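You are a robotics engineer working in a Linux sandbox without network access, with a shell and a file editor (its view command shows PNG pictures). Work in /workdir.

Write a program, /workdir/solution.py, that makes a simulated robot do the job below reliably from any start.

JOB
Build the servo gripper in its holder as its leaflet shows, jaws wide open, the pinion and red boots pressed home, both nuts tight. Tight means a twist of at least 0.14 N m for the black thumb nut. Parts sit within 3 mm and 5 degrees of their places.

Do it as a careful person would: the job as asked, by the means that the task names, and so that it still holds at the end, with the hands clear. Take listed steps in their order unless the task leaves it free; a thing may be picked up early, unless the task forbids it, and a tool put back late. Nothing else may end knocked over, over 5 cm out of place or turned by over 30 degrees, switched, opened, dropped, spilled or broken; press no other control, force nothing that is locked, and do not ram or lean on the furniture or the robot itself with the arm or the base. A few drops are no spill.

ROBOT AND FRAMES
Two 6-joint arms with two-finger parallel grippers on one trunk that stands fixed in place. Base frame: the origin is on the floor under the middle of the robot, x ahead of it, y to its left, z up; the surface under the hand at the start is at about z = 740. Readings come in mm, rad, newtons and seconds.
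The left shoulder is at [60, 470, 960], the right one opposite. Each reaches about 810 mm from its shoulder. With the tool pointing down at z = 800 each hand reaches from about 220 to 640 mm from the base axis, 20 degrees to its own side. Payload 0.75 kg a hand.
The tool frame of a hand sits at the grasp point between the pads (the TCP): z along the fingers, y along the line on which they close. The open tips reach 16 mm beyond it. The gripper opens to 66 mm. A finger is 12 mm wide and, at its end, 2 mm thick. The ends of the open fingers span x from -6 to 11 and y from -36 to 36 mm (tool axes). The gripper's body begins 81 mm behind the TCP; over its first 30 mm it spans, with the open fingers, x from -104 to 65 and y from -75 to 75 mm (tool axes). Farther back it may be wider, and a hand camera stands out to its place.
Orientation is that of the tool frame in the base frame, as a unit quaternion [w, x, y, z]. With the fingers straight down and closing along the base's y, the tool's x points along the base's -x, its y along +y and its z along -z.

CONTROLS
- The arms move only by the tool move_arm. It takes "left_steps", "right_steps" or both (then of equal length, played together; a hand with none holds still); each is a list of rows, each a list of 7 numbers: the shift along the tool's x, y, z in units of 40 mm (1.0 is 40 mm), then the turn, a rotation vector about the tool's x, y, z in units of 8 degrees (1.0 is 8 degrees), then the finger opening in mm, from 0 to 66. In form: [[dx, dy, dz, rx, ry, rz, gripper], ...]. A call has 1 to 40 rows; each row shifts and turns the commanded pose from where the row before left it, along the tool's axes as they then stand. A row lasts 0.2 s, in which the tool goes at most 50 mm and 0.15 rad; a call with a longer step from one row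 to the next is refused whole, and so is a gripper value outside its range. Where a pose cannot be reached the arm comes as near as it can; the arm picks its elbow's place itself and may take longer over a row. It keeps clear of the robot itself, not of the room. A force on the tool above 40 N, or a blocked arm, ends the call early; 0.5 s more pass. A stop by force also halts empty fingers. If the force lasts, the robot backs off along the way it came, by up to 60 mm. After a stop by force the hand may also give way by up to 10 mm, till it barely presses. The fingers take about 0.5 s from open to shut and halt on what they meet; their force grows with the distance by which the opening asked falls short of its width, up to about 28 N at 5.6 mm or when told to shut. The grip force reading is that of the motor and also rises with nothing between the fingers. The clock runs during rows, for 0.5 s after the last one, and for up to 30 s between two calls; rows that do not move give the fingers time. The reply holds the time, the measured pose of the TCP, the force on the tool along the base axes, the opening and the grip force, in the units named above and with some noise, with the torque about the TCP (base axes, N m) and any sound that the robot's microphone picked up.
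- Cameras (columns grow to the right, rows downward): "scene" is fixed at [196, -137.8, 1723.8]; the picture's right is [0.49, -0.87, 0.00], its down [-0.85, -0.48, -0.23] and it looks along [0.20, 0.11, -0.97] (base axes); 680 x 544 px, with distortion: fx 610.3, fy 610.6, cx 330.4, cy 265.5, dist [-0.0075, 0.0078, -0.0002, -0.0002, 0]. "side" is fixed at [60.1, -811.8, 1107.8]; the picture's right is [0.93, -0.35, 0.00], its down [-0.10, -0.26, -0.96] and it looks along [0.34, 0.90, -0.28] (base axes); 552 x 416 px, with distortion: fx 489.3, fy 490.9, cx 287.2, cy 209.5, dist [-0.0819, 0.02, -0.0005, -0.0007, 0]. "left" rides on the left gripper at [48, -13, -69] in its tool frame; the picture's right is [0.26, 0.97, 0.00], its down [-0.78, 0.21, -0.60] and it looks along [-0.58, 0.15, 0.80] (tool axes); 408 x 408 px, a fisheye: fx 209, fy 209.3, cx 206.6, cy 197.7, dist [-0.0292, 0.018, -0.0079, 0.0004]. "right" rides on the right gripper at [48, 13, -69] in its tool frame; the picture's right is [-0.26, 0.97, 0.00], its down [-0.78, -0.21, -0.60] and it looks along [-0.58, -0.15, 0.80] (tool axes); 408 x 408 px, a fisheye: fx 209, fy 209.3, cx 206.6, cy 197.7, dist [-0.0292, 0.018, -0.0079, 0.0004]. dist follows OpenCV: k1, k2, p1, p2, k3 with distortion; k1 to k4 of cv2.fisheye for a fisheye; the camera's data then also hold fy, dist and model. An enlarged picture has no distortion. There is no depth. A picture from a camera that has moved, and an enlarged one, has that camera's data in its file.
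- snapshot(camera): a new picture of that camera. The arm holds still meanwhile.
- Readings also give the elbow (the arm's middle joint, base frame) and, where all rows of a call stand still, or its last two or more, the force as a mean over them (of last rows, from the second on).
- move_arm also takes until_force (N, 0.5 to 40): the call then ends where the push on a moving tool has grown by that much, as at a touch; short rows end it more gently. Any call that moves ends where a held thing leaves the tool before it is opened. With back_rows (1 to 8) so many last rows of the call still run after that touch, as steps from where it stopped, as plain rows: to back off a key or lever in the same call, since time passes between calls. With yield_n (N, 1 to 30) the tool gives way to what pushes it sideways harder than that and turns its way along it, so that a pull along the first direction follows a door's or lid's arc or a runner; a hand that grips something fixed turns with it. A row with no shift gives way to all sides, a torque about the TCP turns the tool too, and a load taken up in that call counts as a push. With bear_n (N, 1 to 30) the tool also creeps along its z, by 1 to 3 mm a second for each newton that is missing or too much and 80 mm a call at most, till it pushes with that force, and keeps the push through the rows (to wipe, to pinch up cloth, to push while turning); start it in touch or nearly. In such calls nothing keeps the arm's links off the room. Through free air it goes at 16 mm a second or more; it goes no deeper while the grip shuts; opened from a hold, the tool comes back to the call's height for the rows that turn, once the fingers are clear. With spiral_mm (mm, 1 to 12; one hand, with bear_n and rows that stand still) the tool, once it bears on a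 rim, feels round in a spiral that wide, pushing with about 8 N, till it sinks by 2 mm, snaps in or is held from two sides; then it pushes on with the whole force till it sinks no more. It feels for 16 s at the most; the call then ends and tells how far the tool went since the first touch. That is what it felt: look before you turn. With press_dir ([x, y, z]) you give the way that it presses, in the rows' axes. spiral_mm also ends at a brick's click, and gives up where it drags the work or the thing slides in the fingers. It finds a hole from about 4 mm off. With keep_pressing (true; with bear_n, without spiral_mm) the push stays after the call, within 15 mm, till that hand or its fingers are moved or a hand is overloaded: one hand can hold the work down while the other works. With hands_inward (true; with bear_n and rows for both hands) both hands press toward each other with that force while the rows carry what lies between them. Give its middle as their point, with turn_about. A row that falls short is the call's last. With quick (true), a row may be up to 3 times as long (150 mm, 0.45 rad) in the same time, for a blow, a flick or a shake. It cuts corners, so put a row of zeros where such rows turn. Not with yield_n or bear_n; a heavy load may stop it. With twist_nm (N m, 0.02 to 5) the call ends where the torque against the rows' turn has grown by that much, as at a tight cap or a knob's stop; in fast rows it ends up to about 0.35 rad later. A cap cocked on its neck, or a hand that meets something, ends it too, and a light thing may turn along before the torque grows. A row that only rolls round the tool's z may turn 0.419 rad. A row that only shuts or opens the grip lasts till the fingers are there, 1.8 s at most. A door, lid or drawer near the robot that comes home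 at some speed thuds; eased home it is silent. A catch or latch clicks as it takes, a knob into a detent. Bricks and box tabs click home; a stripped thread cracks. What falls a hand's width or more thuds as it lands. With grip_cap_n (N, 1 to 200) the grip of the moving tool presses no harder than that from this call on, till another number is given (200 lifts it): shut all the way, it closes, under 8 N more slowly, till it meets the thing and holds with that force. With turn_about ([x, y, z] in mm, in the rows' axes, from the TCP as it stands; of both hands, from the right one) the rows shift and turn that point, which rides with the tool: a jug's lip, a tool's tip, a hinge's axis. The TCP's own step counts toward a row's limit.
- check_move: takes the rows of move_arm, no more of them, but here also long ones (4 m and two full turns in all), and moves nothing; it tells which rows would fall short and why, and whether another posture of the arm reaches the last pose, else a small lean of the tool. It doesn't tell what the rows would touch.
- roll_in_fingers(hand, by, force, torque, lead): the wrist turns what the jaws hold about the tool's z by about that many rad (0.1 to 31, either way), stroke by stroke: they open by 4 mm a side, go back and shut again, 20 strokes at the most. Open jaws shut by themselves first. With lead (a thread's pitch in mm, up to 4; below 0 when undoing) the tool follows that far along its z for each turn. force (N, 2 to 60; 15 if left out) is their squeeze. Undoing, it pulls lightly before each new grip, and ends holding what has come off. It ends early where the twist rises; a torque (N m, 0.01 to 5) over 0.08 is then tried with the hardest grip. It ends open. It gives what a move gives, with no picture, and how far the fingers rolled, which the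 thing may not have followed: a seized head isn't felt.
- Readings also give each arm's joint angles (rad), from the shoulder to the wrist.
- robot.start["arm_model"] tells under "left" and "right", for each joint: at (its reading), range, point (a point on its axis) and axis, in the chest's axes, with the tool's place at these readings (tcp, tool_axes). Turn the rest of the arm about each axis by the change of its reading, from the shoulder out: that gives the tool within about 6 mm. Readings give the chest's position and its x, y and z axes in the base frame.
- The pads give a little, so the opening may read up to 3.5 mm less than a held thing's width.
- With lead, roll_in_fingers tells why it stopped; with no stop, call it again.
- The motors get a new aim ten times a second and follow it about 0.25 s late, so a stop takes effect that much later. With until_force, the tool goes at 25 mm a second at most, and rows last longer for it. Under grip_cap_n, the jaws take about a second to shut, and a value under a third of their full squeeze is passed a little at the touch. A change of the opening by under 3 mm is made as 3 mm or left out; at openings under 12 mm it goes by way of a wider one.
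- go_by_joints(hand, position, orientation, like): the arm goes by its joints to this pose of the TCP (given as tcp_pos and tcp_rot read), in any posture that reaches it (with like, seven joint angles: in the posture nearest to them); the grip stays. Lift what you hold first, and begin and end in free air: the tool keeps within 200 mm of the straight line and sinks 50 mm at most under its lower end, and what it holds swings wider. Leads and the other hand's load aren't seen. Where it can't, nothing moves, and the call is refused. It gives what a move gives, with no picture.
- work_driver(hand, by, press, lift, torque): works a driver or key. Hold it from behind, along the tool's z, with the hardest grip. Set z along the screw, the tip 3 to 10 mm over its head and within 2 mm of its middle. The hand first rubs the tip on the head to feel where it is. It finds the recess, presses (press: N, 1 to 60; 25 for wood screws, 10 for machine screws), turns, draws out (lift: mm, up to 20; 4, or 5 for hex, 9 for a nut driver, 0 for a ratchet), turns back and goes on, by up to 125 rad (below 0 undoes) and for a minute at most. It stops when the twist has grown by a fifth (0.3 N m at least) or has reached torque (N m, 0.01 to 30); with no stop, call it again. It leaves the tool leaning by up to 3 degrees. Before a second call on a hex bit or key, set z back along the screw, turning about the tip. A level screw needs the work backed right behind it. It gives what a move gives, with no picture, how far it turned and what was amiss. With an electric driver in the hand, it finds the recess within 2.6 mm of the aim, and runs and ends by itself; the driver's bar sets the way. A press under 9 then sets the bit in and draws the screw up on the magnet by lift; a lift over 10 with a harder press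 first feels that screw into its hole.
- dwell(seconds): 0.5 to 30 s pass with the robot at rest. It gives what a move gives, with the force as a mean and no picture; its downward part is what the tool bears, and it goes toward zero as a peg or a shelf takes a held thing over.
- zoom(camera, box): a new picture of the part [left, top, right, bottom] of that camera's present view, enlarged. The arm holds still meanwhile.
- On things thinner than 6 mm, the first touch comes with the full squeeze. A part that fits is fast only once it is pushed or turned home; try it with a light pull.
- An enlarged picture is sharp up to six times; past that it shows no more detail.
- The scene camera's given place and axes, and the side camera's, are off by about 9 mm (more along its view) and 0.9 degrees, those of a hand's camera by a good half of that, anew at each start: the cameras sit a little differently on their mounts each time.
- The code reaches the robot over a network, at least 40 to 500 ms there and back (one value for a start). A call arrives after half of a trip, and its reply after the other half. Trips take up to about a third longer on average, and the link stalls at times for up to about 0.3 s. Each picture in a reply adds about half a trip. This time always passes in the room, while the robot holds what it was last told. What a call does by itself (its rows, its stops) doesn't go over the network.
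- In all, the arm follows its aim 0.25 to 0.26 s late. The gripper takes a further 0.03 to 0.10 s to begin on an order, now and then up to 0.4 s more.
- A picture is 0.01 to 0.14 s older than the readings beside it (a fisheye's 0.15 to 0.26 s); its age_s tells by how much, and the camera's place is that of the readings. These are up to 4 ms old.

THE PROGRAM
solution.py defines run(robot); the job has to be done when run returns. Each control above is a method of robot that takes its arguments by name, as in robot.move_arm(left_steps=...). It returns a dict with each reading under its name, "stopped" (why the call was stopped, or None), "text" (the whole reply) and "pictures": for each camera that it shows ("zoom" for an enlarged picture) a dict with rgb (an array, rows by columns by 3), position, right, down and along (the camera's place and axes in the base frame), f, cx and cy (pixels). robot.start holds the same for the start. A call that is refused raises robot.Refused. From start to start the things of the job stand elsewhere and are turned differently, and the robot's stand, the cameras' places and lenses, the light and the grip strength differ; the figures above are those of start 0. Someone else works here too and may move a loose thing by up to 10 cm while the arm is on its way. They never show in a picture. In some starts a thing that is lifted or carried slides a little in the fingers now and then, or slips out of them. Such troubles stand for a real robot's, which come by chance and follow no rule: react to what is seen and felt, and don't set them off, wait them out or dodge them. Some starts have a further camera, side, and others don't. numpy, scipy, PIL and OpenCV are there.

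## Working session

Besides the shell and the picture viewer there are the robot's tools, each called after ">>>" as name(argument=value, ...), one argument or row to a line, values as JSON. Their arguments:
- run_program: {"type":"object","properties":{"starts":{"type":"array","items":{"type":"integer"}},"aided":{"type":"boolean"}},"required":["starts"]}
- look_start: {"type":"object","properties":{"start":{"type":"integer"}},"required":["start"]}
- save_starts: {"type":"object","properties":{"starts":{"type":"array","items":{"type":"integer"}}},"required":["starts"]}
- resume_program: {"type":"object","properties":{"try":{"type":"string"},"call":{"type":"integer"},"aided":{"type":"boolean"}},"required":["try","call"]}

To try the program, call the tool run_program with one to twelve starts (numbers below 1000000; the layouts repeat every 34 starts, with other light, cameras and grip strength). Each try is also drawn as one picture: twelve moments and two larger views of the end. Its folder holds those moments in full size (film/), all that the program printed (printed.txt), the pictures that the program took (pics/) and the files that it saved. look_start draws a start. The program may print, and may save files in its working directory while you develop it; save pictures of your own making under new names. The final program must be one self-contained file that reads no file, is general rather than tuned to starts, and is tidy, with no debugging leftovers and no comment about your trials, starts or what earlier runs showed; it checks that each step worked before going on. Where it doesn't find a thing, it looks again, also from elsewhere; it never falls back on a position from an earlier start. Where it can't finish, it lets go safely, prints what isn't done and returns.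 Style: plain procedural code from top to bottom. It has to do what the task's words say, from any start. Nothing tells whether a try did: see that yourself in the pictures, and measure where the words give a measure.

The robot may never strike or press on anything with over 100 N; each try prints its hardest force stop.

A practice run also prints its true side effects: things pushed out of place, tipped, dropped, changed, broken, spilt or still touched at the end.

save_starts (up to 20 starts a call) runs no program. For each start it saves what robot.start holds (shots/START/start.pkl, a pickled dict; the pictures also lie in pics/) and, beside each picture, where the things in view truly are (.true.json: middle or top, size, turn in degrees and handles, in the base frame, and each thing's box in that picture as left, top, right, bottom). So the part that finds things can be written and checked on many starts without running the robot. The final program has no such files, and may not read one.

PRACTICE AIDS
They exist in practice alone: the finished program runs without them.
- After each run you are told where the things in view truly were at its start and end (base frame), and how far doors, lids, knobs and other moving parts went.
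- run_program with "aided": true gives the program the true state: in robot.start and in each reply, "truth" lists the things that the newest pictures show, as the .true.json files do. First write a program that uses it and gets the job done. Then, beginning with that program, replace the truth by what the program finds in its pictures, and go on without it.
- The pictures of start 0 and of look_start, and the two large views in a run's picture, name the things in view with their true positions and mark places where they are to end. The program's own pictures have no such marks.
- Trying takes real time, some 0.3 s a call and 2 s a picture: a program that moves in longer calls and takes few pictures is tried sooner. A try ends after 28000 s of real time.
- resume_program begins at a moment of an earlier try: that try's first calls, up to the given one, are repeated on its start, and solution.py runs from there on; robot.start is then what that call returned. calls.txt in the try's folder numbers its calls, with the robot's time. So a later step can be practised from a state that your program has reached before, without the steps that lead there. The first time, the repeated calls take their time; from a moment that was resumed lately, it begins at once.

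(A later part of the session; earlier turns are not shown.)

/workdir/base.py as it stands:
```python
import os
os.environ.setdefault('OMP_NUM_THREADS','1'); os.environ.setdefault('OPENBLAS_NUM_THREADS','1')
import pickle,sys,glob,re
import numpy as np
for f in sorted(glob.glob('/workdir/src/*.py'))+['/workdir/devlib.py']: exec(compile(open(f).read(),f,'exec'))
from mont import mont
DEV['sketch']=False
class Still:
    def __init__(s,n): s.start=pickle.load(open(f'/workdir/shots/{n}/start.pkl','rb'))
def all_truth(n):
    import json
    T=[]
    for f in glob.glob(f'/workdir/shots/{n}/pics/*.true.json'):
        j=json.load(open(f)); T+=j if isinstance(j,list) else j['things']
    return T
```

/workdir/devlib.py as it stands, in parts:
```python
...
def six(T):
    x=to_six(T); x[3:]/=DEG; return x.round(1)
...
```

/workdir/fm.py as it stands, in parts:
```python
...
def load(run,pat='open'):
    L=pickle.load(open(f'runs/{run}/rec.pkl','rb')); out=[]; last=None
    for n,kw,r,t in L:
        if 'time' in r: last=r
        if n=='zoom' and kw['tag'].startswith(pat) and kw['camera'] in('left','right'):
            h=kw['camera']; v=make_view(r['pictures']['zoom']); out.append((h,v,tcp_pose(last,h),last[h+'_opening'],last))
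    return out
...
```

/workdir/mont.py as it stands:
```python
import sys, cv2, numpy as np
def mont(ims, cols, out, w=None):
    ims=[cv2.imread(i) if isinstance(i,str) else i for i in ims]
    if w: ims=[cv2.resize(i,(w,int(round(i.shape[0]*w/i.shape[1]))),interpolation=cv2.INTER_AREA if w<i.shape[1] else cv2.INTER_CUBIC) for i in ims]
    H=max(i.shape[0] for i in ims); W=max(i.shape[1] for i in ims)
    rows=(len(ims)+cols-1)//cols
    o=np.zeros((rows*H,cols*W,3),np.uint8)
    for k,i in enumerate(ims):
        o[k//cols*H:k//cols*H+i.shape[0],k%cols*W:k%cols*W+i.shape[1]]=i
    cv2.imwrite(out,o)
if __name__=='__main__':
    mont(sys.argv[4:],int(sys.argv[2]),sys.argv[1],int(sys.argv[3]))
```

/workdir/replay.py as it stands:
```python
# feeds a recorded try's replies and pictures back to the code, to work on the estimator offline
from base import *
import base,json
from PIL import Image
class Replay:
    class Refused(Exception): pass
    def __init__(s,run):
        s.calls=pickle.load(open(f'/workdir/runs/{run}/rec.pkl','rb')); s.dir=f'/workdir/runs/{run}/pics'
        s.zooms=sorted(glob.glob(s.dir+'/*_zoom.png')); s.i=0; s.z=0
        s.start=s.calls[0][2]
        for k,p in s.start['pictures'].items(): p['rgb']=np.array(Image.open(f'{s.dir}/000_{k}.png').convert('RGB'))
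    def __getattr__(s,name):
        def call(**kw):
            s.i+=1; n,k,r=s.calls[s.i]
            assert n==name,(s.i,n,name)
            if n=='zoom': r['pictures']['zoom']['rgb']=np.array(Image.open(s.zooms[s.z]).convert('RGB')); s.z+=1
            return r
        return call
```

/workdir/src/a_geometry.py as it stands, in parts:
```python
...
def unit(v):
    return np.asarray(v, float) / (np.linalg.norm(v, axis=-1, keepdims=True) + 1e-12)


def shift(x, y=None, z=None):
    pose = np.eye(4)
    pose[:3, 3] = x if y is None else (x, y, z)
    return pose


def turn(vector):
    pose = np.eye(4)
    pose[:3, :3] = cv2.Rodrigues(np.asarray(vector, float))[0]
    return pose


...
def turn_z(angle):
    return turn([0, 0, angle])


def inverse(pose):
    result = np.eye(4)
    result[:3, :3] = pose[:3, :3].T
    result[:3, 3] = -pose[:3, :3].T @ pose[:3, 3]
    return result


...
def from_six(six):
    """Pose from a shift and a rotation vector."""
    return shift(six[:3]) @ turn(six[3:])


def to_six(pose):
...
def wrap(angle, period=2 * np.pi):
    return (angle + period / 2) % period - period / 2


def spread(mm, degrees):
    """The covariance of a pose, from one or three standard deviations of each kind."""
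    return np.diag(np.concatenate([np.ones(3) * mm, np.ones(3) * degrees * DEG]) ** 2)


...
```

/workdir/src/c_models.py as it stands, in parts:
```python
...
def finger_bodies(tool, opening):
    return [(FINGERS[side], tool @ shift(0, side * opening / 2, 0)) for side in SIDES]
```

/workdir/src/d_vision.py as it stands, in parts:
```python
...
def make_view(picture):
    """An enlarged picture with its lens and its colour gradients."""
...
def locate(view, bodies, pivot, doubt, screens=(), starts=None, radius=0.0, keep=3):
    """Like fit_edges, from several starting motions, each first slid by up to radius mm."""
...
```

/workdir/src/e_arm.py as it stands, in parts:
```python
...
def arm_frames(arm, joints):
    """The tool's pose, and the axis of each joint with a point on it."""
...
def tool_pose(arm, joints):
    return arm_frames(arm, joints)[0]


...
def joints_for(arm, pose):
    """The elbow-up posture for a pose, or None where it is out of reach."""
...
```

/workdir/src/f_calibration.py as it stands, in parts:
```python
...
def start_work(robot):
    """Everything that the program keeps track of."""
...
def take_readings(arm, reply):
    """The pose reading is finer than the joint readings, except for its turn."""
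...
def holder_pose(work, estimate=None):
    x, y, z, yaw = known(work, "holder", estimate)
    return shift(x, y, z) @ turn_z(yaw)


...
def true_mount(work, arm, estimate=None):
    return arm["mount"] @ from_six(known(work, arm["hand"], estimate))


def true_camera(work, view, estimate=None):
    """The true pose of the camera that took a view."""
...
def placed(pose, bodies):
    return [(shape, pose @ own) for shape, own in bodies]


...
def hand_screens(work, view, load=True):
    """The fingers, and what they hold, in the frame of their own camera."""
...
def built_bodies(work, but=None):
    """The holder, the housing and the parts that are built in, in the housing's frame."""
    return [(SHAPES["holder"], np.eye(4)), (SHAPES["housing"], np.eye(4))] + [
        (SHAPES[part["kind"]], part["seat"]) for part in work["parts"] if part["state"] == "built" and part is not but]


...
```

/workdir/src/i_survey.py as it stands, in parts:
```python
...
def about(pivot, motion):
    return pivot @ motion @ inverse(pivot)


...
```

>>> run_program(
  starts=[0,1,3,9,14,17],
  aided=true,
)

```text
start 0: the program ran to its end; ended at 167 s after 69 calls; force stops 0; side effects: none; picture: runs/015_start0/film.png
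truly, at the start (base frame, mm): gripper servo middle [381.0, 93.0, 761.0], turned -78.0 degrees; guide plate middle [519.0, 86.0, 746.0], turned 10.0 degrees; gripper cover middle [408.0, -231.0, 744.0], turned 125.0 degrees; rack jaw middle [321.0, -243.0, 765.0], turned -106.0 degrees; rack jaw middle [290.0, 56.0, 765.0], turned -135.0 degrees; pinion middle [393.0, -153.0, 752.0], turned -139.0 degrees; finger boot middle [578.0, -190.0, 749.0], turned 178.0 degrees; black thumb nut middle [414.0, -97.0, 748.0], turned -86.0 degrees; finger boot middle [503.0, -173.0, 749.0], turned 71.0 degrees; black thumb nut middle [594.0, -50.0, 748.0], turned -105.0 degrees; yellow gear motor middle [405.0, -325.0, 751.0], turned -90.0 degrees; battery middle [328.0, -325.0, 747.0], turned -86.0 degrees; battery middle [286.0, -325.0, 747.0], turned -93.0 degrees; rover wheel middle [406.0, -405.0, 771.0], turned 0.0 degrees; gripper housing middle [485.0, -55.0, 778.0], turned -90.0 degrees; bumper middle [303.0, -435.0, 749.0], turned -96.0 degrees
truly, at the end (base frame, mm): gripper servo middle [381.0, 93.0, 761.0], turned -78.0 degrees; guide plate middle [519.0, 86.0, 746.0], turned 10.0 degrees; gripper cover middle [408.0, -231.0, 744.0], turned 125.0 degrees; rack jaw middle [321.0, -243.0, 765.0], turned -106.0 degrees; rack jaw middle [290.0, 56.0, 765.0], turned -135.0 degrees; pinion middle [393.0, -153.0, 752.0], turned -139.0 degrees; finger boot middle [578.0, -190.0, 749.0], turned 178.0 degrees; black thumb nut middle [414.0, -97.0, 748.0], turned -86.0 degrees; finger boot middle [503.0, -173.0, 749.0], turned 71.0 degrees; black thumb nut middle [594.0, -50.0, 748.0], turned -105.0 degrees; bumper middle [303.0, -435.0, 749.0], turned -96.0 degrees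; spacer sleeve middle [310.0, -520.0, 754.0], turned 90.0 degrees; rover wheel middle [406.0, -405.0, 771.0], turned 0.0 degrees; spacer sleeve middle [316.0, -570.0, 754.0], turned 90.0 degrees; spacer sleeve middle [310.0, -620.0, 754.0], turned 90.0 degrees; battery middle [286.0, -325.0, 747.0], turned -93.0 degrees

start 1: the program ran to its end; ended at 158 s after 69 calls; force stops 0; side effects: none; picture: runs/015_start1/film.png
truly, at the start (base frame, mm): gripper servo middle [393.0, -128.0, 761.0], turned -44.0 degrees; guide plate middle [536.0, 136.0, 746.0], turned -98.0 degrees; gripper cover middle [528.0, -142.0, 744.0], turned -18.0 degrees; rack jaw middle [572.0, 13.0, 765.0], turned -103.0 degrees; rack jaw middle [288.0, 150.0, 765.0], turned -150.0 degrees; pinion middle [453.0, -147.0, 752.0], turned -161.0 degrees; finger boot middle [596.0, -90.0, 749.0], turned -62.0 degrees; black thumb nut middle [292.0, -197.0, 748.0], turned -3.0 degrees; finger boot middle [274.0, -40.0, 749.0], turned -42.0 degrees; black thumb nut middle [268.0, -138.0, 748.0], turned 146.0 degrees; yellow gear motor middle [405.0, -275.0, 751.0], turned -90.0 degrees; battery middle [328.0, -275.0, 747.0], turned -86.0 degrees; battery middle [286.0, -275.0, 747.0], turned -93.0 degrees; rover wheel middle [406.0, -355.0, 771.0], turned 0.0 degrees; bumper middle [303.0, -385.0, 749.0], turned -96.0 degrees; controller deck middle [546.0, -296.0, 750.0], turned -93.0 degrees
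truly, at the end (base frame, mm): gripper servo middle [393.0, -128.0, 761.0], turned -44.0 degrees; guide plate middle [536.0, 136.0, 746.0], turned -98.0 degrees; gripper cover middle [528.0, -142.0, 744.0], turned -18.0 degrees; rack jaw middle [572.0, 13.0, 765.0], turned -103.0 degrees; rack jaw middle [288.0, 150.0, 765.0], turned -150.0 degrees; pinion middle [453.0, -147.0, 752.0], turned -161.0 degrees; finger boot middle [596.0, -90.0, 749.0], turned -62.0 degrees; black thumb nut middle [292.0, -197.0, 748.0], turned -3.0 degrees; finger boot middle [274.0, -40.0, 749.0], turned -42.0 degrees; black thumb nut middle [268.0, -138.0, 748.0], turned 146.0 degrees; spacer sleeve middle [310.0, -470.0, 754.0], turned 90.0 degrees; spacer sleeve middle [316.0, -520.0, 754.0], turned 90.0 degrees; bumper middle [303.0, -385.0, 749.0], turned -96.0 degrees; spacer sleeve middle [310.0, -570.0, 754.0], turned 90.0 degrees; rover wheel middle [406.0, -355.0, 771.0], turned 0.0 degrees; rover chassis middle [480.0, -520.0, 780.0], turned -90.0 degrees

start 3: the program ran to its end; ended at 137 s after 70 calls; force stops 0; side effects: none; picture: runs/015_start3/film.png
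truly, at the start (base frame, mm): gripper servo middle [372.0, 76.0, 761.0], turned -143.0 degrees; guide plate middle [597.0, -35.0, 746.0], turned -62.0 degrees; gripper cover middle [371.0, 242.0, 744.0], turned 56.0 degrees; rack jaw middle [595.0, 208.0, 765.0], turned -149.0 degrees; rack jaw middle [428.0, -77.0, 765.0], turned -157.0 degrees; pinion middle [314.0, -39.0, 752.0], turned -87.0 degrees; finger boot middle [421.0, 164.0, 749.0], turned -95.0 degrees; black thumb nut middle [304.0, 151.0, 748.0], turned -122.0 degrees; finger boot middle [513.0, 234.0, 749.0], turned 177.0 degrees; black thumb nut middle [452.0, 77.0, 748.0], turned 27.0 degrees; battery middle [336.0, -175.0, 747.0], turned -93.0 degrees; battery middle [378.0, -175.0, 747.0], turned -86.0 degrees; yellow gear motor middle [455.0, -175.0, 751.0], turned -90.0 degrees; rover wheel middle [456.0, -255.0, 771.0], turned 0.0 degrees; bumper middle [353.0, -285.0, 749.0], turned -96.0 degrees; gripper housing middle [535.0, 95.0, 778.0], turned -90.0 degrees
truly, at the end (base frame, mm): gripper servo middle [372.0, 76.0, 761.0], turned -143.0 degrees; guide plate middle [597.0, -35.0, 746.0], turned -62.0 degrees; gripper cover middle [371.0, 242.0, 744.0], turned 56.0 degrees; rack jaw middle [595.0, 208.0, 765.0], turned -149.0 degrees; rack jaw middle [428.0, -77.0, 765.0], turned -157.0 degrees; pinion middle [314.0, -39.0, 752.0], turned -87.0 degrees; finger boot middle [421.0, 164.0, 749.0], turned -95.0 degrees; black thumb nut middle [304.0, 151.0, 748.0], turned -122.0 degrees; finger boot middle [513.0, 234.0, 749.0], turned 177.0 degrees; black thumb nut middle [452.0, 77.0, 748.0], turned 27.0 degrees; spacer sleeve middle [360.0, -470.0, 754.0], turned 90.0 degrees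; spacer sleeve middle [366.0, -420.0, 754.0], turned 90.0 degrees; spacer sleeve middle [360.0, -370.0, 754.0], turned 90.0 degrees; bumper middle [353.0, -285.0, 749.0], turned -96.0 degrees; rover chassis middle [530.0, -420.0, 780.0], turned -90.0 degrees; rover wheel middle [456.0, -255.0, 771.0], turned 0.0 degrees

start 9: the program ran to its end; ended at 152 s after 69 calls; force stops 0; side effects: none; picture: runs/015_start9/film.png
truly, at the start (base frame, mm): gripper servo middle [579.0, -124.0, 761.0], turned -145.0 degrees; guide plate middle [544.0, 72.0, 746.0], turned 151.0 degrees; gripper cover middle [495.0, -210.0, 744.0], turned -172.0 degrees; rack jaw middle [375.0, -97.0, 765.0], turned -10.0 degrees; rack jaw middle [386.0, -223.0, 765.0], turned -54.0 degrees; pinion middle [279.0, 22.0, 752.0], turned 161.0 degrees; finger boot middle [350.0, -40.0, 749.0], turned -122.0 degrees; black thumb nut middle [302.0, -113.0, 748.0], turned 18.0 degrees; finger boot middle [337.0, 51.0, 749.0], turned 146.0 degrees; black thumb nut middle [255.0, -61.0, 748.0], turned 167.0 degrees; rover wheel middle [406.0, -405.0, 771.0], turned 0.0 degrees; yellow gear motor middle [405.0, -325.0, 751.0], turned -90.0 degrees; controller deck middle [546.0, -346.0, 750.0], turned -93.0 degrees; battery middle [328.0, -325.0, 747.0], turned -86.0 degrees; rover chassis middle [480.0, -570.0, 780.0], turned -90.0 degrees; bumper middle [303.0, -435.0, 749.0], turned -96.0 degrees
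truly, at the end (base frame, mm): gripper servo middle [579.0, -124.0, 761.0], turned -145.0 degrees; guide plate middle [544.0, 72.0, 746.0], turned 151.0 degrees; gripper cover middle [495.0, -210.0, 744.0], turned -172.0 degrees; rack jaw middle [375.0, -97.0, 765.0], turned -10.0 degrees; rack jaw middle [386.0, -223.0, 765.0], turned -54.0 degrees; pinion middle [279.0, 22.0, 752.0], turned 161.0 degrees; finger boot middle [350.0, -40.0, 749.0], turned -122.0 degrees; black thumb nut middle [302.0, -113.0, 748.0], turned 18.0 degrees; finger boot middle [337.0, 51.0, 749.0], turned 146.0 degrees; black thumb nut middle [255.0, -61.0, 748.0], turned 167.0 degrees; bumper middle [303.0, -435.0, 749.0], turned -96.0 degrees; spacer sleeve middle [310.0, -520.0, 754.0], turned 90.0 degrees; rover wheel middle [406.0, -405.0, 771.0], turned 0.0 degrees; spacer sleeve middle [316.0, -570.0, 754.0], turned 90.0 degrees; spacer sleeve middle [310.0, -620.0, 754.0], turned 90.0 degrees; battery middle [286.0, -325.0, 747.0], turned -93.0 degrees

start 14: the program ran to its end; ended at 130 s after 68 calls; force stops 0; side effects: none; picture: runs/015_start14/film.png
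truly, at the start (base frame, mm): gripper servo middle [360.0, 112.0, 761.0], turned 131.0 degrees; guide plate middle [572.0, 236.0, 746.0], turned -72.0 degrees; gripper cover middle [314.0, -43.0, 744.0], turned -63.0 degrees; rack jaw middle [386.0, 210.0, 765.0], turned 66.0 degrees; rack jaw middle [309.0, 242.0, 765.0], turned -158.0 degrees; pinion middle [593.0, -17.0, 752.0], turned -53.0 degrees; finger boot middle [276.0, 82.0, 749.0], turned 151.0 degrees; black thumb nut middle [403.0, -60.0, 748.0], turned -95.0 degrees; finger boot middle [529.0, -28.0, 749.0], turned 174.0 degrees; black thumb nut middle [304.0, 183.0, 748.0], turned -126.0 degrees; battery middle [286.0, -175.0, 747.0], turned -93.0 degrees; battery middle [328.0, -175.0, 747.0], turned -86.0 degrees; yellow gear motor middle [405.0, -175.0, 751.0], turned -90.0 degrees; rover wheel middle [406.0, -255.0, 771.0], turned 0.0 degrees; bumper middle [303.0, -285.0, 749.0], turned -96.0 degrees; gripper housing middle [485.0, 95.0, 778.0], turned -90.0 degrees
truly, at the end (base frame, mm): gripper servo middle [360.0, 112.0, 761.0], turned 131.0 degrees; guide plate middle [572.0, 236.0, 746.0], turned -72.0 degrees; gripper cover middle [314.0, -43.0, 744.0], turned -63.0 degrees; rack jaw middle [386.0, 210.0, 765.0], turned 66.0 degrees; rack jaw middle [309.0, 242.0, 765.0], turned -158.0 degrees; pinion middle [593.0, -17.0, 752.0], turned -53.0 degrees; finger boot middle [276.0, 82.0, 749.0], turned 151.0 degrees; black thumb nut middle [403.0, -60.0, 748.0], turned -95.0 degrees; finger boot middle [529.0, -28.0, 749.0], turned 174.0 degrees; black thumb nut middle [304.0, 183.0, 748.0], turned -126.0 degrees; spacer sleeve middle [310.0, -470.0, 754.0], turned 90.0 degrees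; spacer sleeve middle [316.0, -420.0, 754.0], turned 90.0 degrees; spacer sleeve middle [310.0, -370.0, 754.0], turned 90.0 degrees; rover chassis middle [480.0, -420.0, 780.0], turned -90.0 degrees; bumper middle [303.0, -285.0, 749.0], turned -96.0 degrees; rover wheel middle [406.0, -255.0, 771.0], turned 0.0 degrees

start 17: the program ran to its end; ended at 166 s after 72 calls; force stops 0; side effects: none; picture: runs/015_start17/film.png
truly, at the start (base frame, mm): gripper servo middle [504.0, -93.0, 761.0], turned -35.0 degrees; guide plate middle [279.0, 49.0, 746.0], turned 179.0 degrees; gripper cover middle [419.0, 200.0, 744.0], turned 73.0 degrees; rack jaw middle [577.0, 39.0, 765.0], turned 83.0 degrees; rack jaw middle [385.0, 110.0, 765.0], turned -69.0 degrees; pinion middle [346.0, -39.0, 752.0], turned -55.0 degrees; finger boot middle [496.0, 147.0, 749.0], turned -116.0 degrees; black thumb nut middle [603.0, -91.0, 748.0], turned -37.0 degrees; finger boot middle [429.0, -136.0, 749.0], turned 83.0 degrees; black thumb nut middle [437.0, -72.0, 748.0], turned -37.0 degrees; gripper housing middle [485.0, 45.0, 778.0], turned -90.0 degrees; battery middle [286.0, -225.0, 747.0], turned -93.0 degrees; battery middle [328.0, -225.0, 747.0], turned -86.0 degrees; yellow gear motor middle [405.0, -225.0, 751.0], turned -90.0 degrees; rover wheel middle [406.0, -305.0, 771.0], turned 0.0 degrees; bumper middle [303.0, -335.0, 749.0], turned -96.0 degrees
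truly, at the end (base frame, mm): gripper servo middle [504.0, -93.0, 761.0], turned -35.0 degrees; guide plate middle [279.0, 49.0, 746.0], turned 179.0 degrees; gripper cover middle [419.0, 200.0, 744.0], turned 73.0 degrees; rack jaw middle [577.0, 39.0, 765.0], turned 83.0 degrees; rack jaw middle [336.0, 145.0, 765.0], turned -75.0 degrees; pinion middle [346.0, -39.0, 752.0], turned -55.0 degrees; finger boot middle [496.0, 147.0, 749.0], turned -116.0 degrees; black thumb nut middle [603.0, -91.0, 748.0], turned -37.0 degrees; finger boot middle [429.0, -136.0, 749.0], turned 83.0 degrees; black thumb nut middle [437.0, -72.0, 748.0], turned -37.0 degrees; spacer sleeve middle [316.0, -470.0, 754.0], turned 90.0 degrees; spacer sleeve middle [310.0, -520.0, 754.0], turned 90.0 degrees; spacer sleeve middle [310.0, -420.0, 754.0], turned 90.0 degrees; bumper middle [303.0, -335.0, 749.0], turned -96.0 degrees; rover chassis middle [480.0, -470.0, 780.0], turned -90.0 degrees; rover wheel middle [406.0, -305.0, 771.0], turned 0.0 degrees
```

```bash
cd /workdir; for d in runs/015_*; do echo == $d; grep -v 'miss\|  try\|candid\|fixt\|TEXT\|CHECK' $d/log.txt | cut -c1-200 | awk '/refine/{printf "%s/%s ",$6,$10; next}/SURVEY/{$1="";$2="";$3="";printf "%s;",$0;next}{print}'; done
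```

```text
== runs/015_start0
0.64/2.2 5 6 HOLDER True [487.35 -51.25 740.1 1.57] []
0.67/1.4 0.57/0.7 0.54/3.1 0.61/1.2 0.56/0.5 0.57/2.9 0.58/2.0 0.52/1.5 0.53/1.1 0.50/1.3 0.53/0.5 27 72 calibrated left 10 [487.79 -54.41 740.05 1.57] [-0.2 -0.15 0.43 0.2 -0.97 -3.69] [3.4 0.5 -0.3 0.1 -0.2 -0.4]
0.70/2.4 0.57/1.3 0.61/0.7 0.66/2.7 0.56/0.8 0.63/1.0 0.63/1.4 0.60/5.2 0.64/0.5 0.58/1.2 0.57/2.0 50 140 calibrated right 10 [486.17 -56.3 740.01 1.57] [0.92 0.33 -0.39 -3.01 -0.1 -1.93] [1.9 3.8 -9.4 0.2 0.1 0.2]
0.60/0.3    servo [2.7 -0.8 0. ] 1.7;   plate [1.9 -1.4 0. ] 0.2;   pinion [0.4 -1.2 0. ] 0.1;   rack [1.7 -0.4 0. ] -0.1;   rack [1.4 -0.8 0. ] -0.5;   cover [0.3 -0.7 0. ] -0.5;   nut [1.2 -0.7 0. ] -4.0;   nut [0.7 -1.4 0. ] 0.0;   boot [1.5 -1.9 0. ] 179.0;   boot [1.5 -1.6 0. ] -0.2;69 151 END cpu 16
== runs/015_start1
0.53/0.3 5 6 HOLDER True [482.28 -2.42 740.14 -1.57] []
0.73/1.5 0.63/0.6 0.61/0.4 0.64/1.6 0.61/1.3 0.61/0.1 0.62/2.8 0.55/3.2 0.57/2.0 0.56/0.3 0.58/1.1 27 68 calibrated left 10 [483.81 -9.82 739.05 -1.58] [-0.13 0.17 -0.27 1.9 -0.66 0.79] [-0.9 -3.4 0.8 0. 0.1 0.2]
0.70/5.7 0.60/2.5 0.61/1.0 0.60/2.0 0.55/3.4 0.62/1.9 0.62/5.5 0.62/3.1 0.64/4.1 0.63/0.5 0.56/2.9 50 134 calibrated right 10 [484.47 -8.21 740.64 -1.58] [-1.85 -0.16 -0.08 3.88 1.95 0.66] [-3.7 -6.5 -5.6 -0.4 -0.1 0.3]
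0.49/0.0    servo [-0.9 -2.9 0.6] -0.2;   plate [0.5 -3.2 0.6] -0.1;   pinion [-1.9 -3.1 0.6] 0.1;   rack [1.4 -2.3 0.6] -0.3;   rack [-0.2 -3.6 0.6] -0.9;   cover [-2.3 -3.2 0.6] -0.1;   nut [-2. -2. 0.6] 4.0;   nut [-2.5 -2.2 0.6] 3.0;   boot [-1.1 -2. 0.6] -0.5;   boot [-0.1 -4.1 0.6] -0.4;69 145 END cpu 16
== runs/015_start14
0.60/0.8 5 5 HOLDER True [485.24 111.67 739.76 -1.56] []
0.62/4.6 0.57/2.6 0.51/3.9 0.58/4.4 0.43/17.4 0.55/10.7 0.51/15.6 0.48/12.0 0.52/7.3 0.44/17.2 0.53/8.8 27 62 calibrated left 10 [485.51 95.29 741.11 -1.57] [-0.64 -0.05 -0.04 1.62 0.48 -2.88] [-0. -1.1 -18.4 0.1 0. 0.1]
0.68/2.5 0.55/13.8 0.46/30.2 0.61/20.4 0.39/15.9 0.51/21.7 0.61/12.9 0.43/67.5 0.35/16.7 0.56/59.0 0.38/35.0 49 117 calibrated right 5 [495.63 107.46 740.31 -1.55] [-3.3 0.54 -2.23 10.52 -1.1 -3.06] [3.9 2.5 -7.1 -0. -0.2 -0. ]
0.57/0.5    servo [10.1 9.6 0.3] 1.5;   plate [7.1 15.1 0.3] 0.9;   pinion [13.1 15.3 0.3] 1.3;   rack [7.3 7.9 0.3] 1.9;   rack [7. 10.3 0.3] 1.9;   cover [13.7 8.7 0.3] 1.7;   nut [8.4 8.3 0.3] 6.0;   nut [13.7 10.7 0.3] 5.0;   boot [11.5 7.9 0.3] -178.4;   boot [14.2 13.5 0.3] -178.8;68 122 END cpu 14
== runs/015_start17
0.67/1.3 6 6 HOLDER True [485.74 49.93 740.33 -1.57] []
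0.72/2.0 0.62/1.4 0.59/0.7 0.63/1.7 0.59/2.3 0.62/1.2 0.63/0.7 0.54/2.5 0.56/0.8 0.56/1.0 0.56/0.3 28 70 calibrated left 10 [481.5 48.54 739.41 -1.56] [-0.86 -0.03 0.37 0.88 1.65 -3.52] [-2.1 -0.6 11.3 -0.5 0.1 0.1]
0.71/2.3 0.58/1.3 0.60/2.4 0.63/2.8 0.50/3.9 0.57/3.4 0.61/4.2 0.56/3.2 0.58/2.1 0.56/2.2 0.53/2.3 51 138 calibrated right 10 [481.66 47.67 739.17 -1.56] [1.18 0.28 0.12 -2.1 -0.84 -0.09] [-4. 0. 6. -0.1 0.3 0.6]
0.67/0.1    servo [-0.9 3.4 -0.8] 2.0;   plate [-3.6 -0.1 -0.8] 0.3;   pinion [-2. 1.1 -0.8] 0.2;   rack [-3.3 3.3 -0.8] 0.2;   rack [-4.3 1.2 -0.8] 0.9;   cover [-5.2 1.7 -0.8] 0.9;   nut [-2.2 3.7 -0.8] 7.0;   nut [-1.6 2.2 -0.8] 7.0;   boot [-1.1 2.6 -0.8] -179.6;   boot [-4.1 3.7 -0.8] -179.8;72 150 END cpu 16
== runs/015_start3
0.65/1.7 5 5 HOLDER True [519.55 103.93 740.18 -1.56] []
0.71/4.3 0.63/4.9 0.58/3.4 0.59/5.3 0.58/11.1 0.63/9.7 0.63/5.1 0.58/1.5 0.58/2.2 0.63/3.2 0.61/3.6 27 62 calibrated left 10 [539.32 98.56 740.62 -1.57] [0.69 0.19 -0.15 -2.42 -1.08 -0.32] [-5. -2.4 -7.7 0.1 -0.2 -0.3]
0.66/1.3 0.43/2.8 0.50/1.0 0.61/2.3 0.48/2.4 0.46/1.9 0.56/2.4 0.45/1.4 0.44/3.0 0.47/7.5 0.55/9.2 0.47/0.4 51 123 calibrated right 11 [535.97 93.86 739.97 -1.58] [-0.8 0.22 -0.36 1.68 0.84 -2.84] [-2.7 0.2 8.2 0.1 0.1 -0.2]
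0.61/0.5    servo [0.6 -0.3 -0. ] -0.6;   plate [0.2 -1.3 -0. ] -0.2;   pinion [0.1 -0.4 -0. ] -0.5;   rack [2. -1.7 -0. ] -0.1;   rack [0.8 -1.1 -0. ] -0.9;   cover [2.1 -0.6 -0. ] -0.6;   nut [1. -0.4 -0. ] 3.0;   nut MISSING;   boot [1.8 0.4 -0. ] 179.5;   boot [1.9 0.2 -0. ] -180.0;70 128 END cpu 15
== runs/015_start9
0.55/1.0 5 6 HOLDER True [479.86 -44.24 739.9 -1.56] []
0.65/3.6 0.56/3.5 0.52/4.8 0.59/3.8 0.53/1.8 0.56/4.3 0.61/4.0 0.49/2.3 0.51/14.8 0.50/5.9 0.55/2.0 26 59 calibrated left 10 [493.93 -57.59 737.71 -1.57] [-0.31 0.09 -0.03 1.43 -3.28 1.77] [-6.2 2. -3.9 0.3 0.6 -0.1]
0.67/0.6 0.56/1.6 0.57/2.1 0.58/0.3 0.50/1.7 0.59/0.9 0.62/1.2 0.56/2.3 0.58/2.0 0.53/0.7 0.54/2.0 49 126 calibrated right 10 [489.56 -60.52 738.65 -1.58] [-1.2 -0.2 0.52 1.2 -0.5 -0.2 ] [-0.9 -1.3 3.9 0. 0.1 0.2]
0.52/0.1    servo [4.2 -7. -1.4] -1.4;   plate [5.7 -6.5 -1.4] -0.5;   pinion [5.1 -3.5 -1.4] -0.8;   rack [4.2 -4.3 -1.4] -0.2;   rack [2.1 -3.6 -1.4] -0.7;   cover [2.8 -5.9 -1.4] -0.3;   nut [3.8 -3.1 -1.4] -2.0;   nut [4. -3. -1.4] -3.0;   boot [6. -4.1 -1.4] 178.9;   boot [4.9 -3.7 -1.4] 179.3;69 137 END cpu 15
```

```bash
cd /workdir; cat > t18.py <<'EOF'
# free pose measurements of the holder from the hand views of a calibration run
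from replay import *
out={}
for run in sys.argv[1:]:
    R=Replay(run); work=start_work(R); z=0
    st=sorted(glob.glob(f'runs/{run}/state_*.pkl'))[0]; W=pickle.load(open(st,'rb')); work['estimate']=W['estimate']; M=[]; first=set()
    for i,(n,k,r) in enumerate(R.calls):
        if n=='move_arm':
            for a in work['arms'].values(): take_readings(a,r)
        if n=='zoom':
            cam=k['camera']
            if cam in HANDS:
                p=r['pictures']['zoom']; p['rgb']=np.array(Image.open(R.zooms[z]).convert('RGB')); view=make_view(p); arm=work['arms'][cam]
                view.update(camera=cam,joints=arm['joints'])
                if cam not in first:
                    first.add(cam); pose=inverse(true_mount(work,arm)); bodies=finger_bodies(np.eye(4),arm['opening']); E=spread(3,.5); sc=[]; kind='f'
                else:
                    pose=inverse(true_camera(work,view))@holder_pose(work); bodies=built_bodies(work); E=spread(8,3); sc=hand_screens(work,view); kind='h'
                starts=[np.eye(4)]+[pose@from_six(g)@inverse(pose) for g in np.random.default_rng(0).multivariate_normal(np.zeros(6),E/2,30)]
                f=locate(view,placed(pose,bodies),pose,E*9,sc,starts,15,5)
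                M.append(dict(cam=cam,kind=kind,q=arm['joints'].copy(),seen=f['motion']@pose,info=f['information'],found=f['found'],slack=None,f=p['f']))
                print(run,cam,kind,'%.2f'%f['found'],six(from_six(f['six'])),arm['joints'].round(2))
            z+=1
    out[run]=dict(M=M,arms=work['arms'],est=W['estimate'])
pickle.dump(out,open('/tmp/free.pkl','wb'))
EOF
python3 t18.py 015_start14 015_start3 015_start9 015_start1 015_start17 | head -23
```

```text
015_start14 left f 0.62 [-0.8  0.3 -0.9  0.3  0.3  0.2] [ 0.71  0.55  1.36 -0.01  1.08  0.01]
015_start14 left h 0.58 [ 0.1 -1.4 -0.2 -0.  -0.2  0.1] [ 0.71  0.55  1.36 -0.01  1.08  0.01]
015_start14 left h 0.52 [ 0.7 -0.8 -0.4  0.1 -0.1 -0.4] [ 0.84  0.51  1.52 -0.33  0.84 -0.1 ]
015_start14 left h 0.59 [ 0.9 -2.7 -1.  -0.   0.1 -0.4] [ 0.88  0.35  1.94 -1.05  0.36 -1.01]
015_start14 left h 0.55 [ 2.1 -1.2  0.6 -0.2 -0.4  0.6] [ 0.66  0.59  1.43  0.1   0.9  -0.78]
015_start14 left h 0.57 [ 0.1 -0.8  0.4 -0.1 -0.3  0.4] [0.58 0.47 1.6  0.41 0.78 0.16]
015_start14 left h 0.55 [-0.6 -1.1 -0.5  0.   0.   0.7] [0.69 0.41 1.82 0.36 0.33 1.94]
015_start14 left h 0.51 [-1.7 -0.4  0.8  0.3  0.6  0.2] [ 1.    0.61  1.44 -0.62  0.95  2.04]
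015_start14 left h 0.53 [ 0.9 -1.2  0.9  0.1 -0.2 -0.1] [ 0.47  0.61  1.42  0.56  0.96 -2.09]
015_start14 left h 0.52 [-0.7 -1.3  0.3  0.3  0.6 -0.2] [ 1.06  0.39  1.95 -1.45  0.6  -2.68]
015_start14 left h 0.55 [ 0.3 -1.4 -0.2 -0.1 -0.3  0.4] [0.4  0.4  1.95 1.36 0.6  2.81]
015_start14 right f 0.69 [-0.2 -0.1 -0.6  0.2 -0.5 -0.1] [ 0.92  0.83  0.97  0.    0.94 -0.  ]
015_start14 right h 0.55 [-0.9  1.2  1.   0.9  0.1 -0.4] [ 0.92  0.83  0.97  0.    0.94 -0.  ]
015_start14 right h 0.59 [-0.2  0.9  1.2  1.2  0.2 -0. ] [0.86 0.99 0.71 0.18 1.08 0.31]
015_start14 right h 0.66 [-0.9  0.1  0.7  0.4 -0.3 -0.2] [0.87 0.8  1.14 0.34 0.65 1.7 ]
015_start14 right h 0.54 [ 1.1  2.6 -0.5  1.2 -0.9 -0.7] [ 1.06  0.95  0.81 -0.4   0.96  0.85]
015_start14 right h 0.59 [-1.3  1.9 -0.2  0.9  0.1 -0.2] [ 1.11  1.01  0.67 -0.54  1.12 -0.29]
015_start14 right h 0.63 [-0.   0.3 -0.8 -0.1 -0.  -0.2] [ 1.02  0.91  0.92 -0.36  0.77 -2.09]
015_start14 right h 0.58 [-1.9 -1.1  5.1  0.8  1.7  0.3] [ 0.72  1.01  0.78  0.58  1.04 -1.74]
015_start14 right h 0.57 [ 3.4  2.6 -0.4  0.9 -1.  -2. ] [ 1.24  1.    0.78 -0.94  1.03  2.01]
015_start14 right h 0.65 [-2.8 -1.3  3.6  0.7  1.   0.9] [ 0.76  0.86  1.05  0.57  0.8  -2.68]
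015_start14 right h 0.57 [ 3.4  3.  -0.3  0.5 -1.1 -2.1] [ 1.2   0.87  1.04 -0.94  0.81  2.79]
015_start3 left f 0.71 [-0.3  0.6 -0.6  0.   0.3  0.2] [ 0.67  0.66  1.17 -0.01  1.16  0.  ]Exception ignored on flushing sys.stdout:
BrokenPipeError: [Errno 32] Broken pipe
```

```bash
cd /workdir; python3 t18.py 015_start14 015_start3 015_start9 015_start1 015_start17 >/dev/null; cat > t19.py <<'EOF'
from base import *
from scipy.optimize import least_squares
D=pickle.load(open('/tmp/free.pkl','rb'))
def grav(arm,q):
    pose,ax,pt=arm_frames(arm,q); el,wr=pt[2],pt[3]
    ms=[(1.0,(pt[0]+el)/2,2),(.8,(el+wr)/2,4),(1.0,wr+pose[:3,2]*90,6)]
    t=np.zeros(6)
    for m,c,n in ms:
        for j in range(n): t[j]+=ax[j]@np.cross(c-pt[j],[0,0,-9.81e-3*m])
    return t
EXT={'gain':(6,.03),'sag':(6,.02),'back':(6,.01),'base_t':(3,10),'base_r':(2,.02),'focal':(1,.03),'len':(3,5),'cos':(6,.03),'tiltH':(2,.02),'twist':(8,.02)}
def fit(run,hand,ext):
    d=D[run]; arm=d['arms'][hand]; M=[m for m in d['M'] if m['cam']==hand]
    sig=np.concatenate([[50,50,2,.1],JOINT_OFFSETS*2,[4,4,9],[.008]*3]+[[EXT[e][1]]*EXT[e][0] for e in ext]); x0=np.zeros(len(sig)); x0[:4]=d['est'][:4]; x0[2]=740
    def res(x,show=False):
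        P={}; i=16
        for e in ext: P[e]=x[i:i+EXT[e][0]]; i+=EXT[e][0]
        H=shift(x[:3])@turn_z(x[3]); 
        if 'tiltH' in P: H=H@turn([*P['tiltH'],0])
        mount=arm['mount']@from_six(x[10:16]); R=[]
        for m in M:
            q=m['q']+x[4:10]
            if 'gain' in P: q=q+P['gain']*m['q']
            if 'cos' in P: q=q+P['cos']*np.cos(m['q'])
            if 'sag' in P: q=q+P['sag']*grav(arm,m['q'])
            if 'back' in P: q=q+P['back']*np.tanh(grav(arm,m['q'])/.02)
            T=tool_pose(arm,q)
            if 'len' in P:
                _,ax,pt=arm_frames(arm,q); T=shift(unit(pt[2]-pt[1])*P['len'][0]+unit(pt[3]-pt[2])*P['len'][1]+T[:3,2]*P['len'][2])@T
            if 'twist' in P:
                _,ax,pt=arm_frames(arm,q)
                for k,j in enumerate((4,3,2,1)):
                    a=unit(np.cross(ax[j],ax[j+1] if j!=1 else UP)); T=about(shift(pt[j+1]),turn(a*P['twist'][k]))@T
                    if j==1: T=about(shift(pt[2]),turn(UP*P['twist'][4]))@T
            if 'base_t' in P: T=shift(P['base_t'])@T
            if 'base_r' in P: T=about(shift(arm['shoulder']),turn([*P['base_r'],0]))@T
            pred=inverse(mount) if m['kind']=='f' else inverse(T@mount)@H
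            if 'focal' in P: pred=pred.copy(); pred[2,3]*=1+P['focal'][0]
            e=to_six(inverse(pred)@m['seen']); C=np.linalg.inv(m['info']+1e-6*np.eye(6))+ARM_PLAY
            R.append(np.linalg.solve(np.linalg.cholesky(C),e))
            if show: print('   ',six(from_six(e)))
        return np.concatenate(R+[(x-x0)/sig])
    s=least_squares(res,x0,x_scale=sig); return s,res
if __name__=='__main__':
  for run,hand in [('015_start14','right'),('015_start14','left'),('015_start3','left'),('015_start9','left')]:
    s,_=fit(run,hand,[]); print(run,hand,'base chi2 %.0f'%(2*s.cost),s.x[:4],s.x[4:10]/DEG,s.x[10:13])
    for e in EXT:
        s,_=fit(run,hand,[e]); print('   ',e,'%.0f'%(2*s.cost),(s.x[16:]*(1 if e in('base_t','len') else 1000)).round(0),(s.x[4:10]/DEG).round(1),s.x[:3].round())
EOF
python3 t19.py
```

```text
015_start14 right base chi2 148 [475.98 119.69 735.08  -1.54] [-1.35  0.15 -0.57 10.15 -2.32 -1.6 ] [ 3.84  3.4  -6.48]
    gain 125 [ -6.  -8. -10.  -6.  -2.  -2.] [-1.2  0.1  0.5 10.1 -2.3 -1.5] [477. 117. 737.]
    sag 132 [ -0.   0.   6.   4. -14.   0.] [-1.3 -0.5 -1.5 10.  -2.1 -1.4] [475. 118. 737.]
    back 141 [-0. -0. -0.  2. -1.  0.] [-1.4 -0.1 -0.3 10.1 -2.2 -1.6] [476. 119. 736.]
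    base_t 138 [ 1. -1.  8.] [-1.3  0.6 -1.  10.1 -2.3 -1.6] [477. 120. 740.]
    base_r 132 [-1. 12.] [-1.5 -0.3 -0.6 10.  -2.3 -2.1] [476. 120. 735.]
    focal 146 [-5.] [-1.4  0.2 -0.6 10.1 -2.4 -1.6] [476. 120. 735.]
    len 135 [-6. -7. -6.] [-1.3  0.4 -0.7 10.1 -2.4 -1.6] [468. 108. 737.]
    cos 132 [  2. -11.  -7.   7.  -8.   2.] [-1.4  0.4 -0.2  9.8 -2.1 -1.6] [475. 120. 736.]
    tiltH 122 [13.  2.] [-1.4 -0.  -0.9 10.  -2.3 -2.2] [479. 121. 739.]
    twist 86 [-1.  4. 19.  9. 14.  0.  0.  0.] [-1.4 -0.1 -0.3  9.4 -2.4 -1. ] [473. 121. 736.]
015_start14 left base chi2 142 [486.37  96.81 741.36  -1.56] [-0.89 -0.03 -0.14  1.55  0.53 -2.83] [ -0.2   -1.49 -18.63]
    gain 67 [ -5.   1.  -3.  -6. -10.  -1.] [-0.8  0.2  0.   1.5  0.8 -2.8] [488.  97. 739.]
    sag 89 [-0.  1. -4. 19.  7.  0.] [-0.9 -1.   1.2  1.5  0.5 -2.9] [485.  98. 741.]
    back 84 [-0. -1.  0.  5.  0.  0.] [-0.9 -0.4  0.3  1.5  0.5 -2.8] [485.  98. 741.]
    base_t 142 [ 0.  0. -2.] [-0.9 -0.1 -0.1  1.6  0.5 -2.8] [487.  97. 740.]
    base_r 113 [19. 21.] [-0.9 -2.   0.2  1.6  0.7 -2.8] [485.  98. 742.]
    focal 142 [3.] [-0.9 -0.  -0.1  1.6  0.5 -2.8] [486.  97. 742.]
    len 130 [-0. -0. -3.] [-0.9  0.  -0.2  1.5  0.7 -2.8] [486.  98. 743.]
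    cos 93 [15. -1. -2. -8. 14.  0.] [-1.1  1.1 -1.1  1.9 -0.2 -2.8] [487.  91. 737.]
    tiltH 135 [ 5. -7.] [-0.9 -0.4 -0.1  1.6  0.6 -2.7] [487.  96. 745.]
    twist 131 [ -7.  -6. -12.   8.  23.   0.   0.   0.] [-0.6 -0.  -0.1  1.4  0.5 -2.9] [490. 101. 741.]
015_start3 left base chi2 48 [540.59  99.34 740.82  -1.57] [ 0.49  0.13 -0.15 -2.46 -1.07 -0.56] [-5.65 -2.72 -7.41]
    gain 27 [-4. -2. -4. -4. -5.  0.] [ 0.6  0.3  0.1 -2.5 -0.9 -0.5] [541. 100. 739.]
    sag 29 [-0.  0. -2.  9.  0.  0.] [ 0.5 -0.3  0.5 -2.5 -1.  -0.5] [540. 100. 741.]
    back 25 [-0. -0.  0.  3. -0.  0.] [ 0.5 -0.1  0.1 -2.5 -1.  -0.5] [540. 100. 741.]
    base_t 47 [-0. -0. -1.] [ 0.5  0.1 -0.1 -2.5 -1.1 -0.6] [540.  99. 740.]
    base_r 39 [ 9. 11.] [ 0.5 -0.9  0.  -2.5 -1.  -0.5] [540. 100. 741.]
    focal 47 [-3.] [ 0.5  0.1 -0.2 -2.5 -1.1 -0.6] [541.  99. 741.]
    len 46 [-1. -1. -1.] [ 0.5  0.2 -0.2 -2.5 -1.  -0.6] [539. 100. 741.]
    cos 39 [10. -2. -2. -1.  4. -0.] [ 0.3  0.9 -0.8 -2.4 -1.3 -0.5] [541.  96. 738.]
    tiltH 46 [ 2. -3.] [ 0.5 -0.  -0.2 -2.4 -1.  -0.5] [541.  99. 743.]
    twist 44 [ 1.  1. -2.  4. -0.  0.  0.  0.] [ 0.5  0.1 -0.1 -2.3 -1.1 -0.5] [541. 100. 741.]
015_start9 left base chi2 53 [489.64 -59.96 737.76  -1.58] [ 0.09  0.01  0.03  1.42 -3.31  1.59] [-5.84  1.72 -3.79]
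    gain 45 [-1.  7.  3. -1. -0.  0.] [ 0.1 -0.2 -0.3  1.4 -3.3  1.7] [490. -60. 737.]
    sag 45 [-0.  1. -2.  3. -2.  0.] [ 0.1 -0.5  0.7  1.4 -3.3  1.7] [489. -60. 738.]
    back 48 [-0.  0.  0.  0. -2.  0.] [ 0.1  0.   0.1  1.4 -3.3  1.7] [490. -60. 737.]
    base_t 51 [-0. -0.  3.] [ 0.1  0.1 -0.   1.4 -3.3  1.6] [490. -60. 740.]
    base_r 47 [0. 8.] [ 0.  -0.4  0.1  1.3 -3.3  1.2] [490. -60. 738.]
    focal 52 [-4.] [ 0.1  0.   0.   1.4 -3.3  1.6] [490. -60. 738.]
    len 47 [-2. -4. -4.] [ 0.1  0.1 -0.   1.4 -3.3  1.6] [485. -55. 740.]
    cos 45 [  1. -12.  -6.   2.  -0.  -0.] [ 0.1  0.6 -0.   1.3 -3.3  1.7] [490. -61. 737.]
    tiltH 45 [7. 0.] [ 0.1 -0.2  0.   1.4 -3.3  1.2] [491. -60. 740.]
    twist 48 [  1.   4.   4.   2. -12.   0.   0.   0.] [-0.1  0.1 -0.   1.5 -3.3  1.9] [488. -62. 738.]
```

```bash
cd /workdir; python3 - <<'EOF'
s=open('t18.py').read()
s=s.replace("            for a in work['arms'].values(): take_readings(a,r)","""            for a in work['arms'].values():
                q0=a['joints'].copy(); take_readings(a,r)
                rows=k.get(a['hand']+'_steps')
                if rows:
                    T=tool_pose(a,a['joints']); Q=[a['joints']]
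                    for row in rows[::-1]:
                        T=T@inverse(from_six(np.array(row[:6])*ROW_UNITS)); q=joints_for(a,T); Q.append(Q[-1] if q is None else Q[-1]+wrap(q-Q[-1]))
                    Q=np.array(Q[::-1]); h=np.zeros(6)
                    for d in np.diff(Q,axis=0): h=np.clip(h+d,-.008,.008)
                    a['dir']=h/.008""").replace("slack=None","dir=arm['dir']")
open('t18.py','w').write(s)
s=open('t19.py').read()
s=s.replace("'twist':(8,.02)}","'twist':(8,.02),'hyst':(6,.01),'roll':(1,.05)}").replace("            T=tool_pose(arm,q)\n","""            if 'hyst' in P: q=q+P['hyst']*m['dir']
            T=tool_pose(arm,q)
            if 'roll' in P:
                _,ax,pt=arm_frames(arm,q); T=about(shift(pt[2]),turn(unit(pt[2]-pt[1])*P['roll'][0]))@T
""")
s=s[:s.index("if __name__")]+'''
if __name__=='__main__':
  for run,hand in [('015_start14','right'),('015_start14','left'),('015_start3','left'),('015_start9','left'),('015_start1','right')]:
    print(run,hand)
    for e in [['hyst'],['roll'],['roll','back'],['back','sag'],['back','sag','hyst'],['back','sag','roll'],['back','sag','twist']]:
        s,r=fit(run,hand,e); print('   ',e,'%.0f'%(2*s.cost),' '.join('%d'%v for v in (s.x[16:]*1000).round(0)),(s.x[4:10]/DEG).round(1),s.x[:3].round())
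'''
open('t19.py','w').write(s)
EOF
python3 t18.py 015_start14 015_start3 015_start9 015_start1 015_start17 >/dev/null; python3 t19.py
```

```text
015_start14 right
    ['hyst'] 126 0 -1 -1 -1 0 -3 [-1.3  0.  -0.4 10.2 -2.3 -1.5] [476. 119. 735.]
    ['roll'] 144 -4 [-1.3  0.1 -0.6 10.3 -2.3 -1.5] [476. 119. 735.]
    ['roll', 'back'] 137 -4 0 0 0 2 -1 0 [-1.3 -0.1 -0.3 10.3 -2.2 -1.5] [476. 119. 736.]
    ['back', 'sag'] 131 0 -1 -1 2 -1 0 0 0 5 0 -13 0 [-1.3 -0.5 -1.  10.1 -2.1 -1.5] [475. 118. 737.]
    ['back', 'sag', 'hyst'] 111 0 -3 -1 1 0 0 0 1 5 1 -16 0 0 -1 0 0 0 -3 [-1.3 -1.2 -0.9 10.1 -2.1 -1.4] [475. 118. 737.]
    ['back', 'sag', 'roll'] 129 0 -1 -1 2 -1 0 0 0 3 -1 -12 0 -3 [-1.3 -0.6 -0.7 10.2 -2.1 -1.4] [475. 118. 737.]
    ['back', 'sag', 'twist'] 73 0 -2 2 2 -1 0 0 1 -9 -2 -2 0 -1 2 15 11 6 0 0 0 [-1.3 -1.   2.1  9.4 -2.3 -1.1] [474. 119. 737.]
015_start14 left
    ['hyst'] 73 0 0 1 -3 0 -6 [-0.9 -0.  -0.   1.6  0.5 -2.9] [486.  97. 740.]
    ['roll'] 141 2 [-0.8 -0.  -0.1  1.6  0.5 -2.8] [487.  97. 741.]
    ['roll', 'back'] 83 2 0 -1 0 5 0 0 [-0.8 -0.4  0.3  1.6  0.5 -2.7] [485.  99. 741.]
    ['back', 'sag'] 68 0 -2 2 5 -1 0 0 2 -7 0 11 0 [-0.9 -0.9  1.5  1.6  0.6 -2.8] [485.  98. 741.]
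    ['back', 'sag', 'hyst'] 42 0 -2 2 5 -2 0 0 2 -9 -4 14 0 -1 -1 -1 -1 0 -4 [-0.9 -0.7  1.9  1.6  0.6 -2.8] [486.  97. 740.]
    ['back', 'sag', 'roll'] 68 0 -2 2 5 -1 0 0 2 -7 0 10 0 2 [-0.8 -0.9  1.5  1.6  0.6 -2.8] [486.  98. 741.]
    ['back', 'sag', 'twist'] 56 0 -2 2 6 -1 0 0 2 -8 -2 13 0 -6 -4 -14 7 30 0 0 0 [-0.4 -1.   1.7  1.3  0.6 -2.8] [490. 103. 741.]
015_start3 left
    ['hyst'] 23 0 0 0 -3 0 -1 [ 0.5  0.1 -0.1 -2.4 -1.1 -0.6] [540. 100. 740.]
    ['roll'] 46 2 [ 0.5  0.1 -0.1 -2.4 -1.1 -0.5] [541. 100. 741.]
    ['roll', 'back'] 24 2 0 0 0 3 0 0 [ 0.6 -0.1  0.1 -2.4 -1.1 -0.4] [540. 100. 741.]
    ['back', 'sag'] 23 0 -1 1 3 0 0 0 1 -4 -1 1 0 [ 0.5 -0.3  0.8 -2.5 -1.  -0.5] [540. 100. 741.]
    ['back', 'sag', 'hyst'] 19 0 0 0 3 -1 0 0 0 -2 -5 4 0 -1 0 0 -2 0 -1 [ 0.5  0.   0.2 -2.5 -1.1 -0.6] [540. 100. 740.]
    ['back', 'sag', 'roll'] 22 0 -1 1 3 0 0 0 1 -4 -1 1 0 2 [ 0.6 -0.3  0.8 -2.4 -1.  -0.4] [540. 100. 741.]
    ['back', 'sag', 'twist'] 20 0 -1 1 3 0 0 0 1 -4 -2 0 0 1 2 -1 4 -3 0 0 0 [ 0.5 -0.3  0.8 -2.2 -1.  -0.4] [540. 100. 741.]
015_start9 left
    ['hyst'] 31 0 2 2 -2 2 0 [ 0.1 -0.2  0.2  1.4 -3.2  1.6] [489. -59. 738.]
    ['roll'] 53 0 [ 0.1  0.   0.   1.4 -3.3  1.6] [490. -60. 738.]
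    ['roll', 'back'] 47 -1 0 0 0 0 -2 0 [ 0.1 -0.   0.1  1.4 -3.2  1.7] [489. -60. 737.]
    ['back', 'sag'] 43 0 -1 1 -1 -1 0 0 1 -3 5 1 0 [ 0.1 -0.4  0.8  1.4 -3.3  1.7] [489. -60. 738.]
    ['back', 'sag', 'hyst'] 25 0 0 0 -2 -1 0 0 0 3 5 -3 0 0 2 3 -1 2 0 [ 0.1 -0.1 -0.4  1.4 -3.2  1.7] [489. -59. 738.]
    ['back', 'sag', 'roll'] 43 0 -1 1 -1 -2 0 0 1 -4 5 2 0 -1 [ 0.1 -0.4  0.9  1.3 -3.2  1.7] [489. -60. 738.]
    ['back', 'sag', 'twist'] 41 0 -1 1 -1 0 0 0 1 -3 5 1 0 1 3 4 0 -11 0 0 0 [-0.1 -0.5  0.9  1.4 -3.3  1.8] [488. -61. 738.]
015_start1 right
    ['hyst'] 25 -1 0 0 0 0 2 [-0.8 -0.1 -0.3  3.9  1.9  1. ] [476.   1. 741.]
    ['roll'] 33 0 [-0.8 -0.3 -0.   3.9  2.   1. ] [475.   0. 742.]
    ['roll', 'back'] 30 0 0 0 0 -1 -1 0 [-0.8 -0.2 -0.1  3.9  2.   1. ] [476.   1. 741.]
    ['back', 'sag'] 28 0 0 0 -1 1 0 0 0 0 -3 -5 0 [-0.8 -0.2 -0.   3.9  2.   1. ] [476.   1. 742.]
    ['back', 'sag', 'hyst'] 23 0 0 0 1 1 0 0 0 -1 -6 -3 0 -1 0 0 -1 0 1 [-0.8 -0.  -0.1  3.9  2.   1. ] [476.   1. 741.]
    ['back', 'sag', 'roll'] 28 0 0 0 0 1 0 0 0 0 -3 -6 0 1 [-0.8 -0.2 -0.1  3.8  2.   1. ] [475.   1. 742.]
    ['back', 'sag', 'twist'] 25 0 0 0 -1 1 0 0 0 1 -2 -6 0 -1 1 1 0 3 0 0 0 [-0.8 -0.2 -0.2  3.8  1.9  1.2] [475.   1. 742.]
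```

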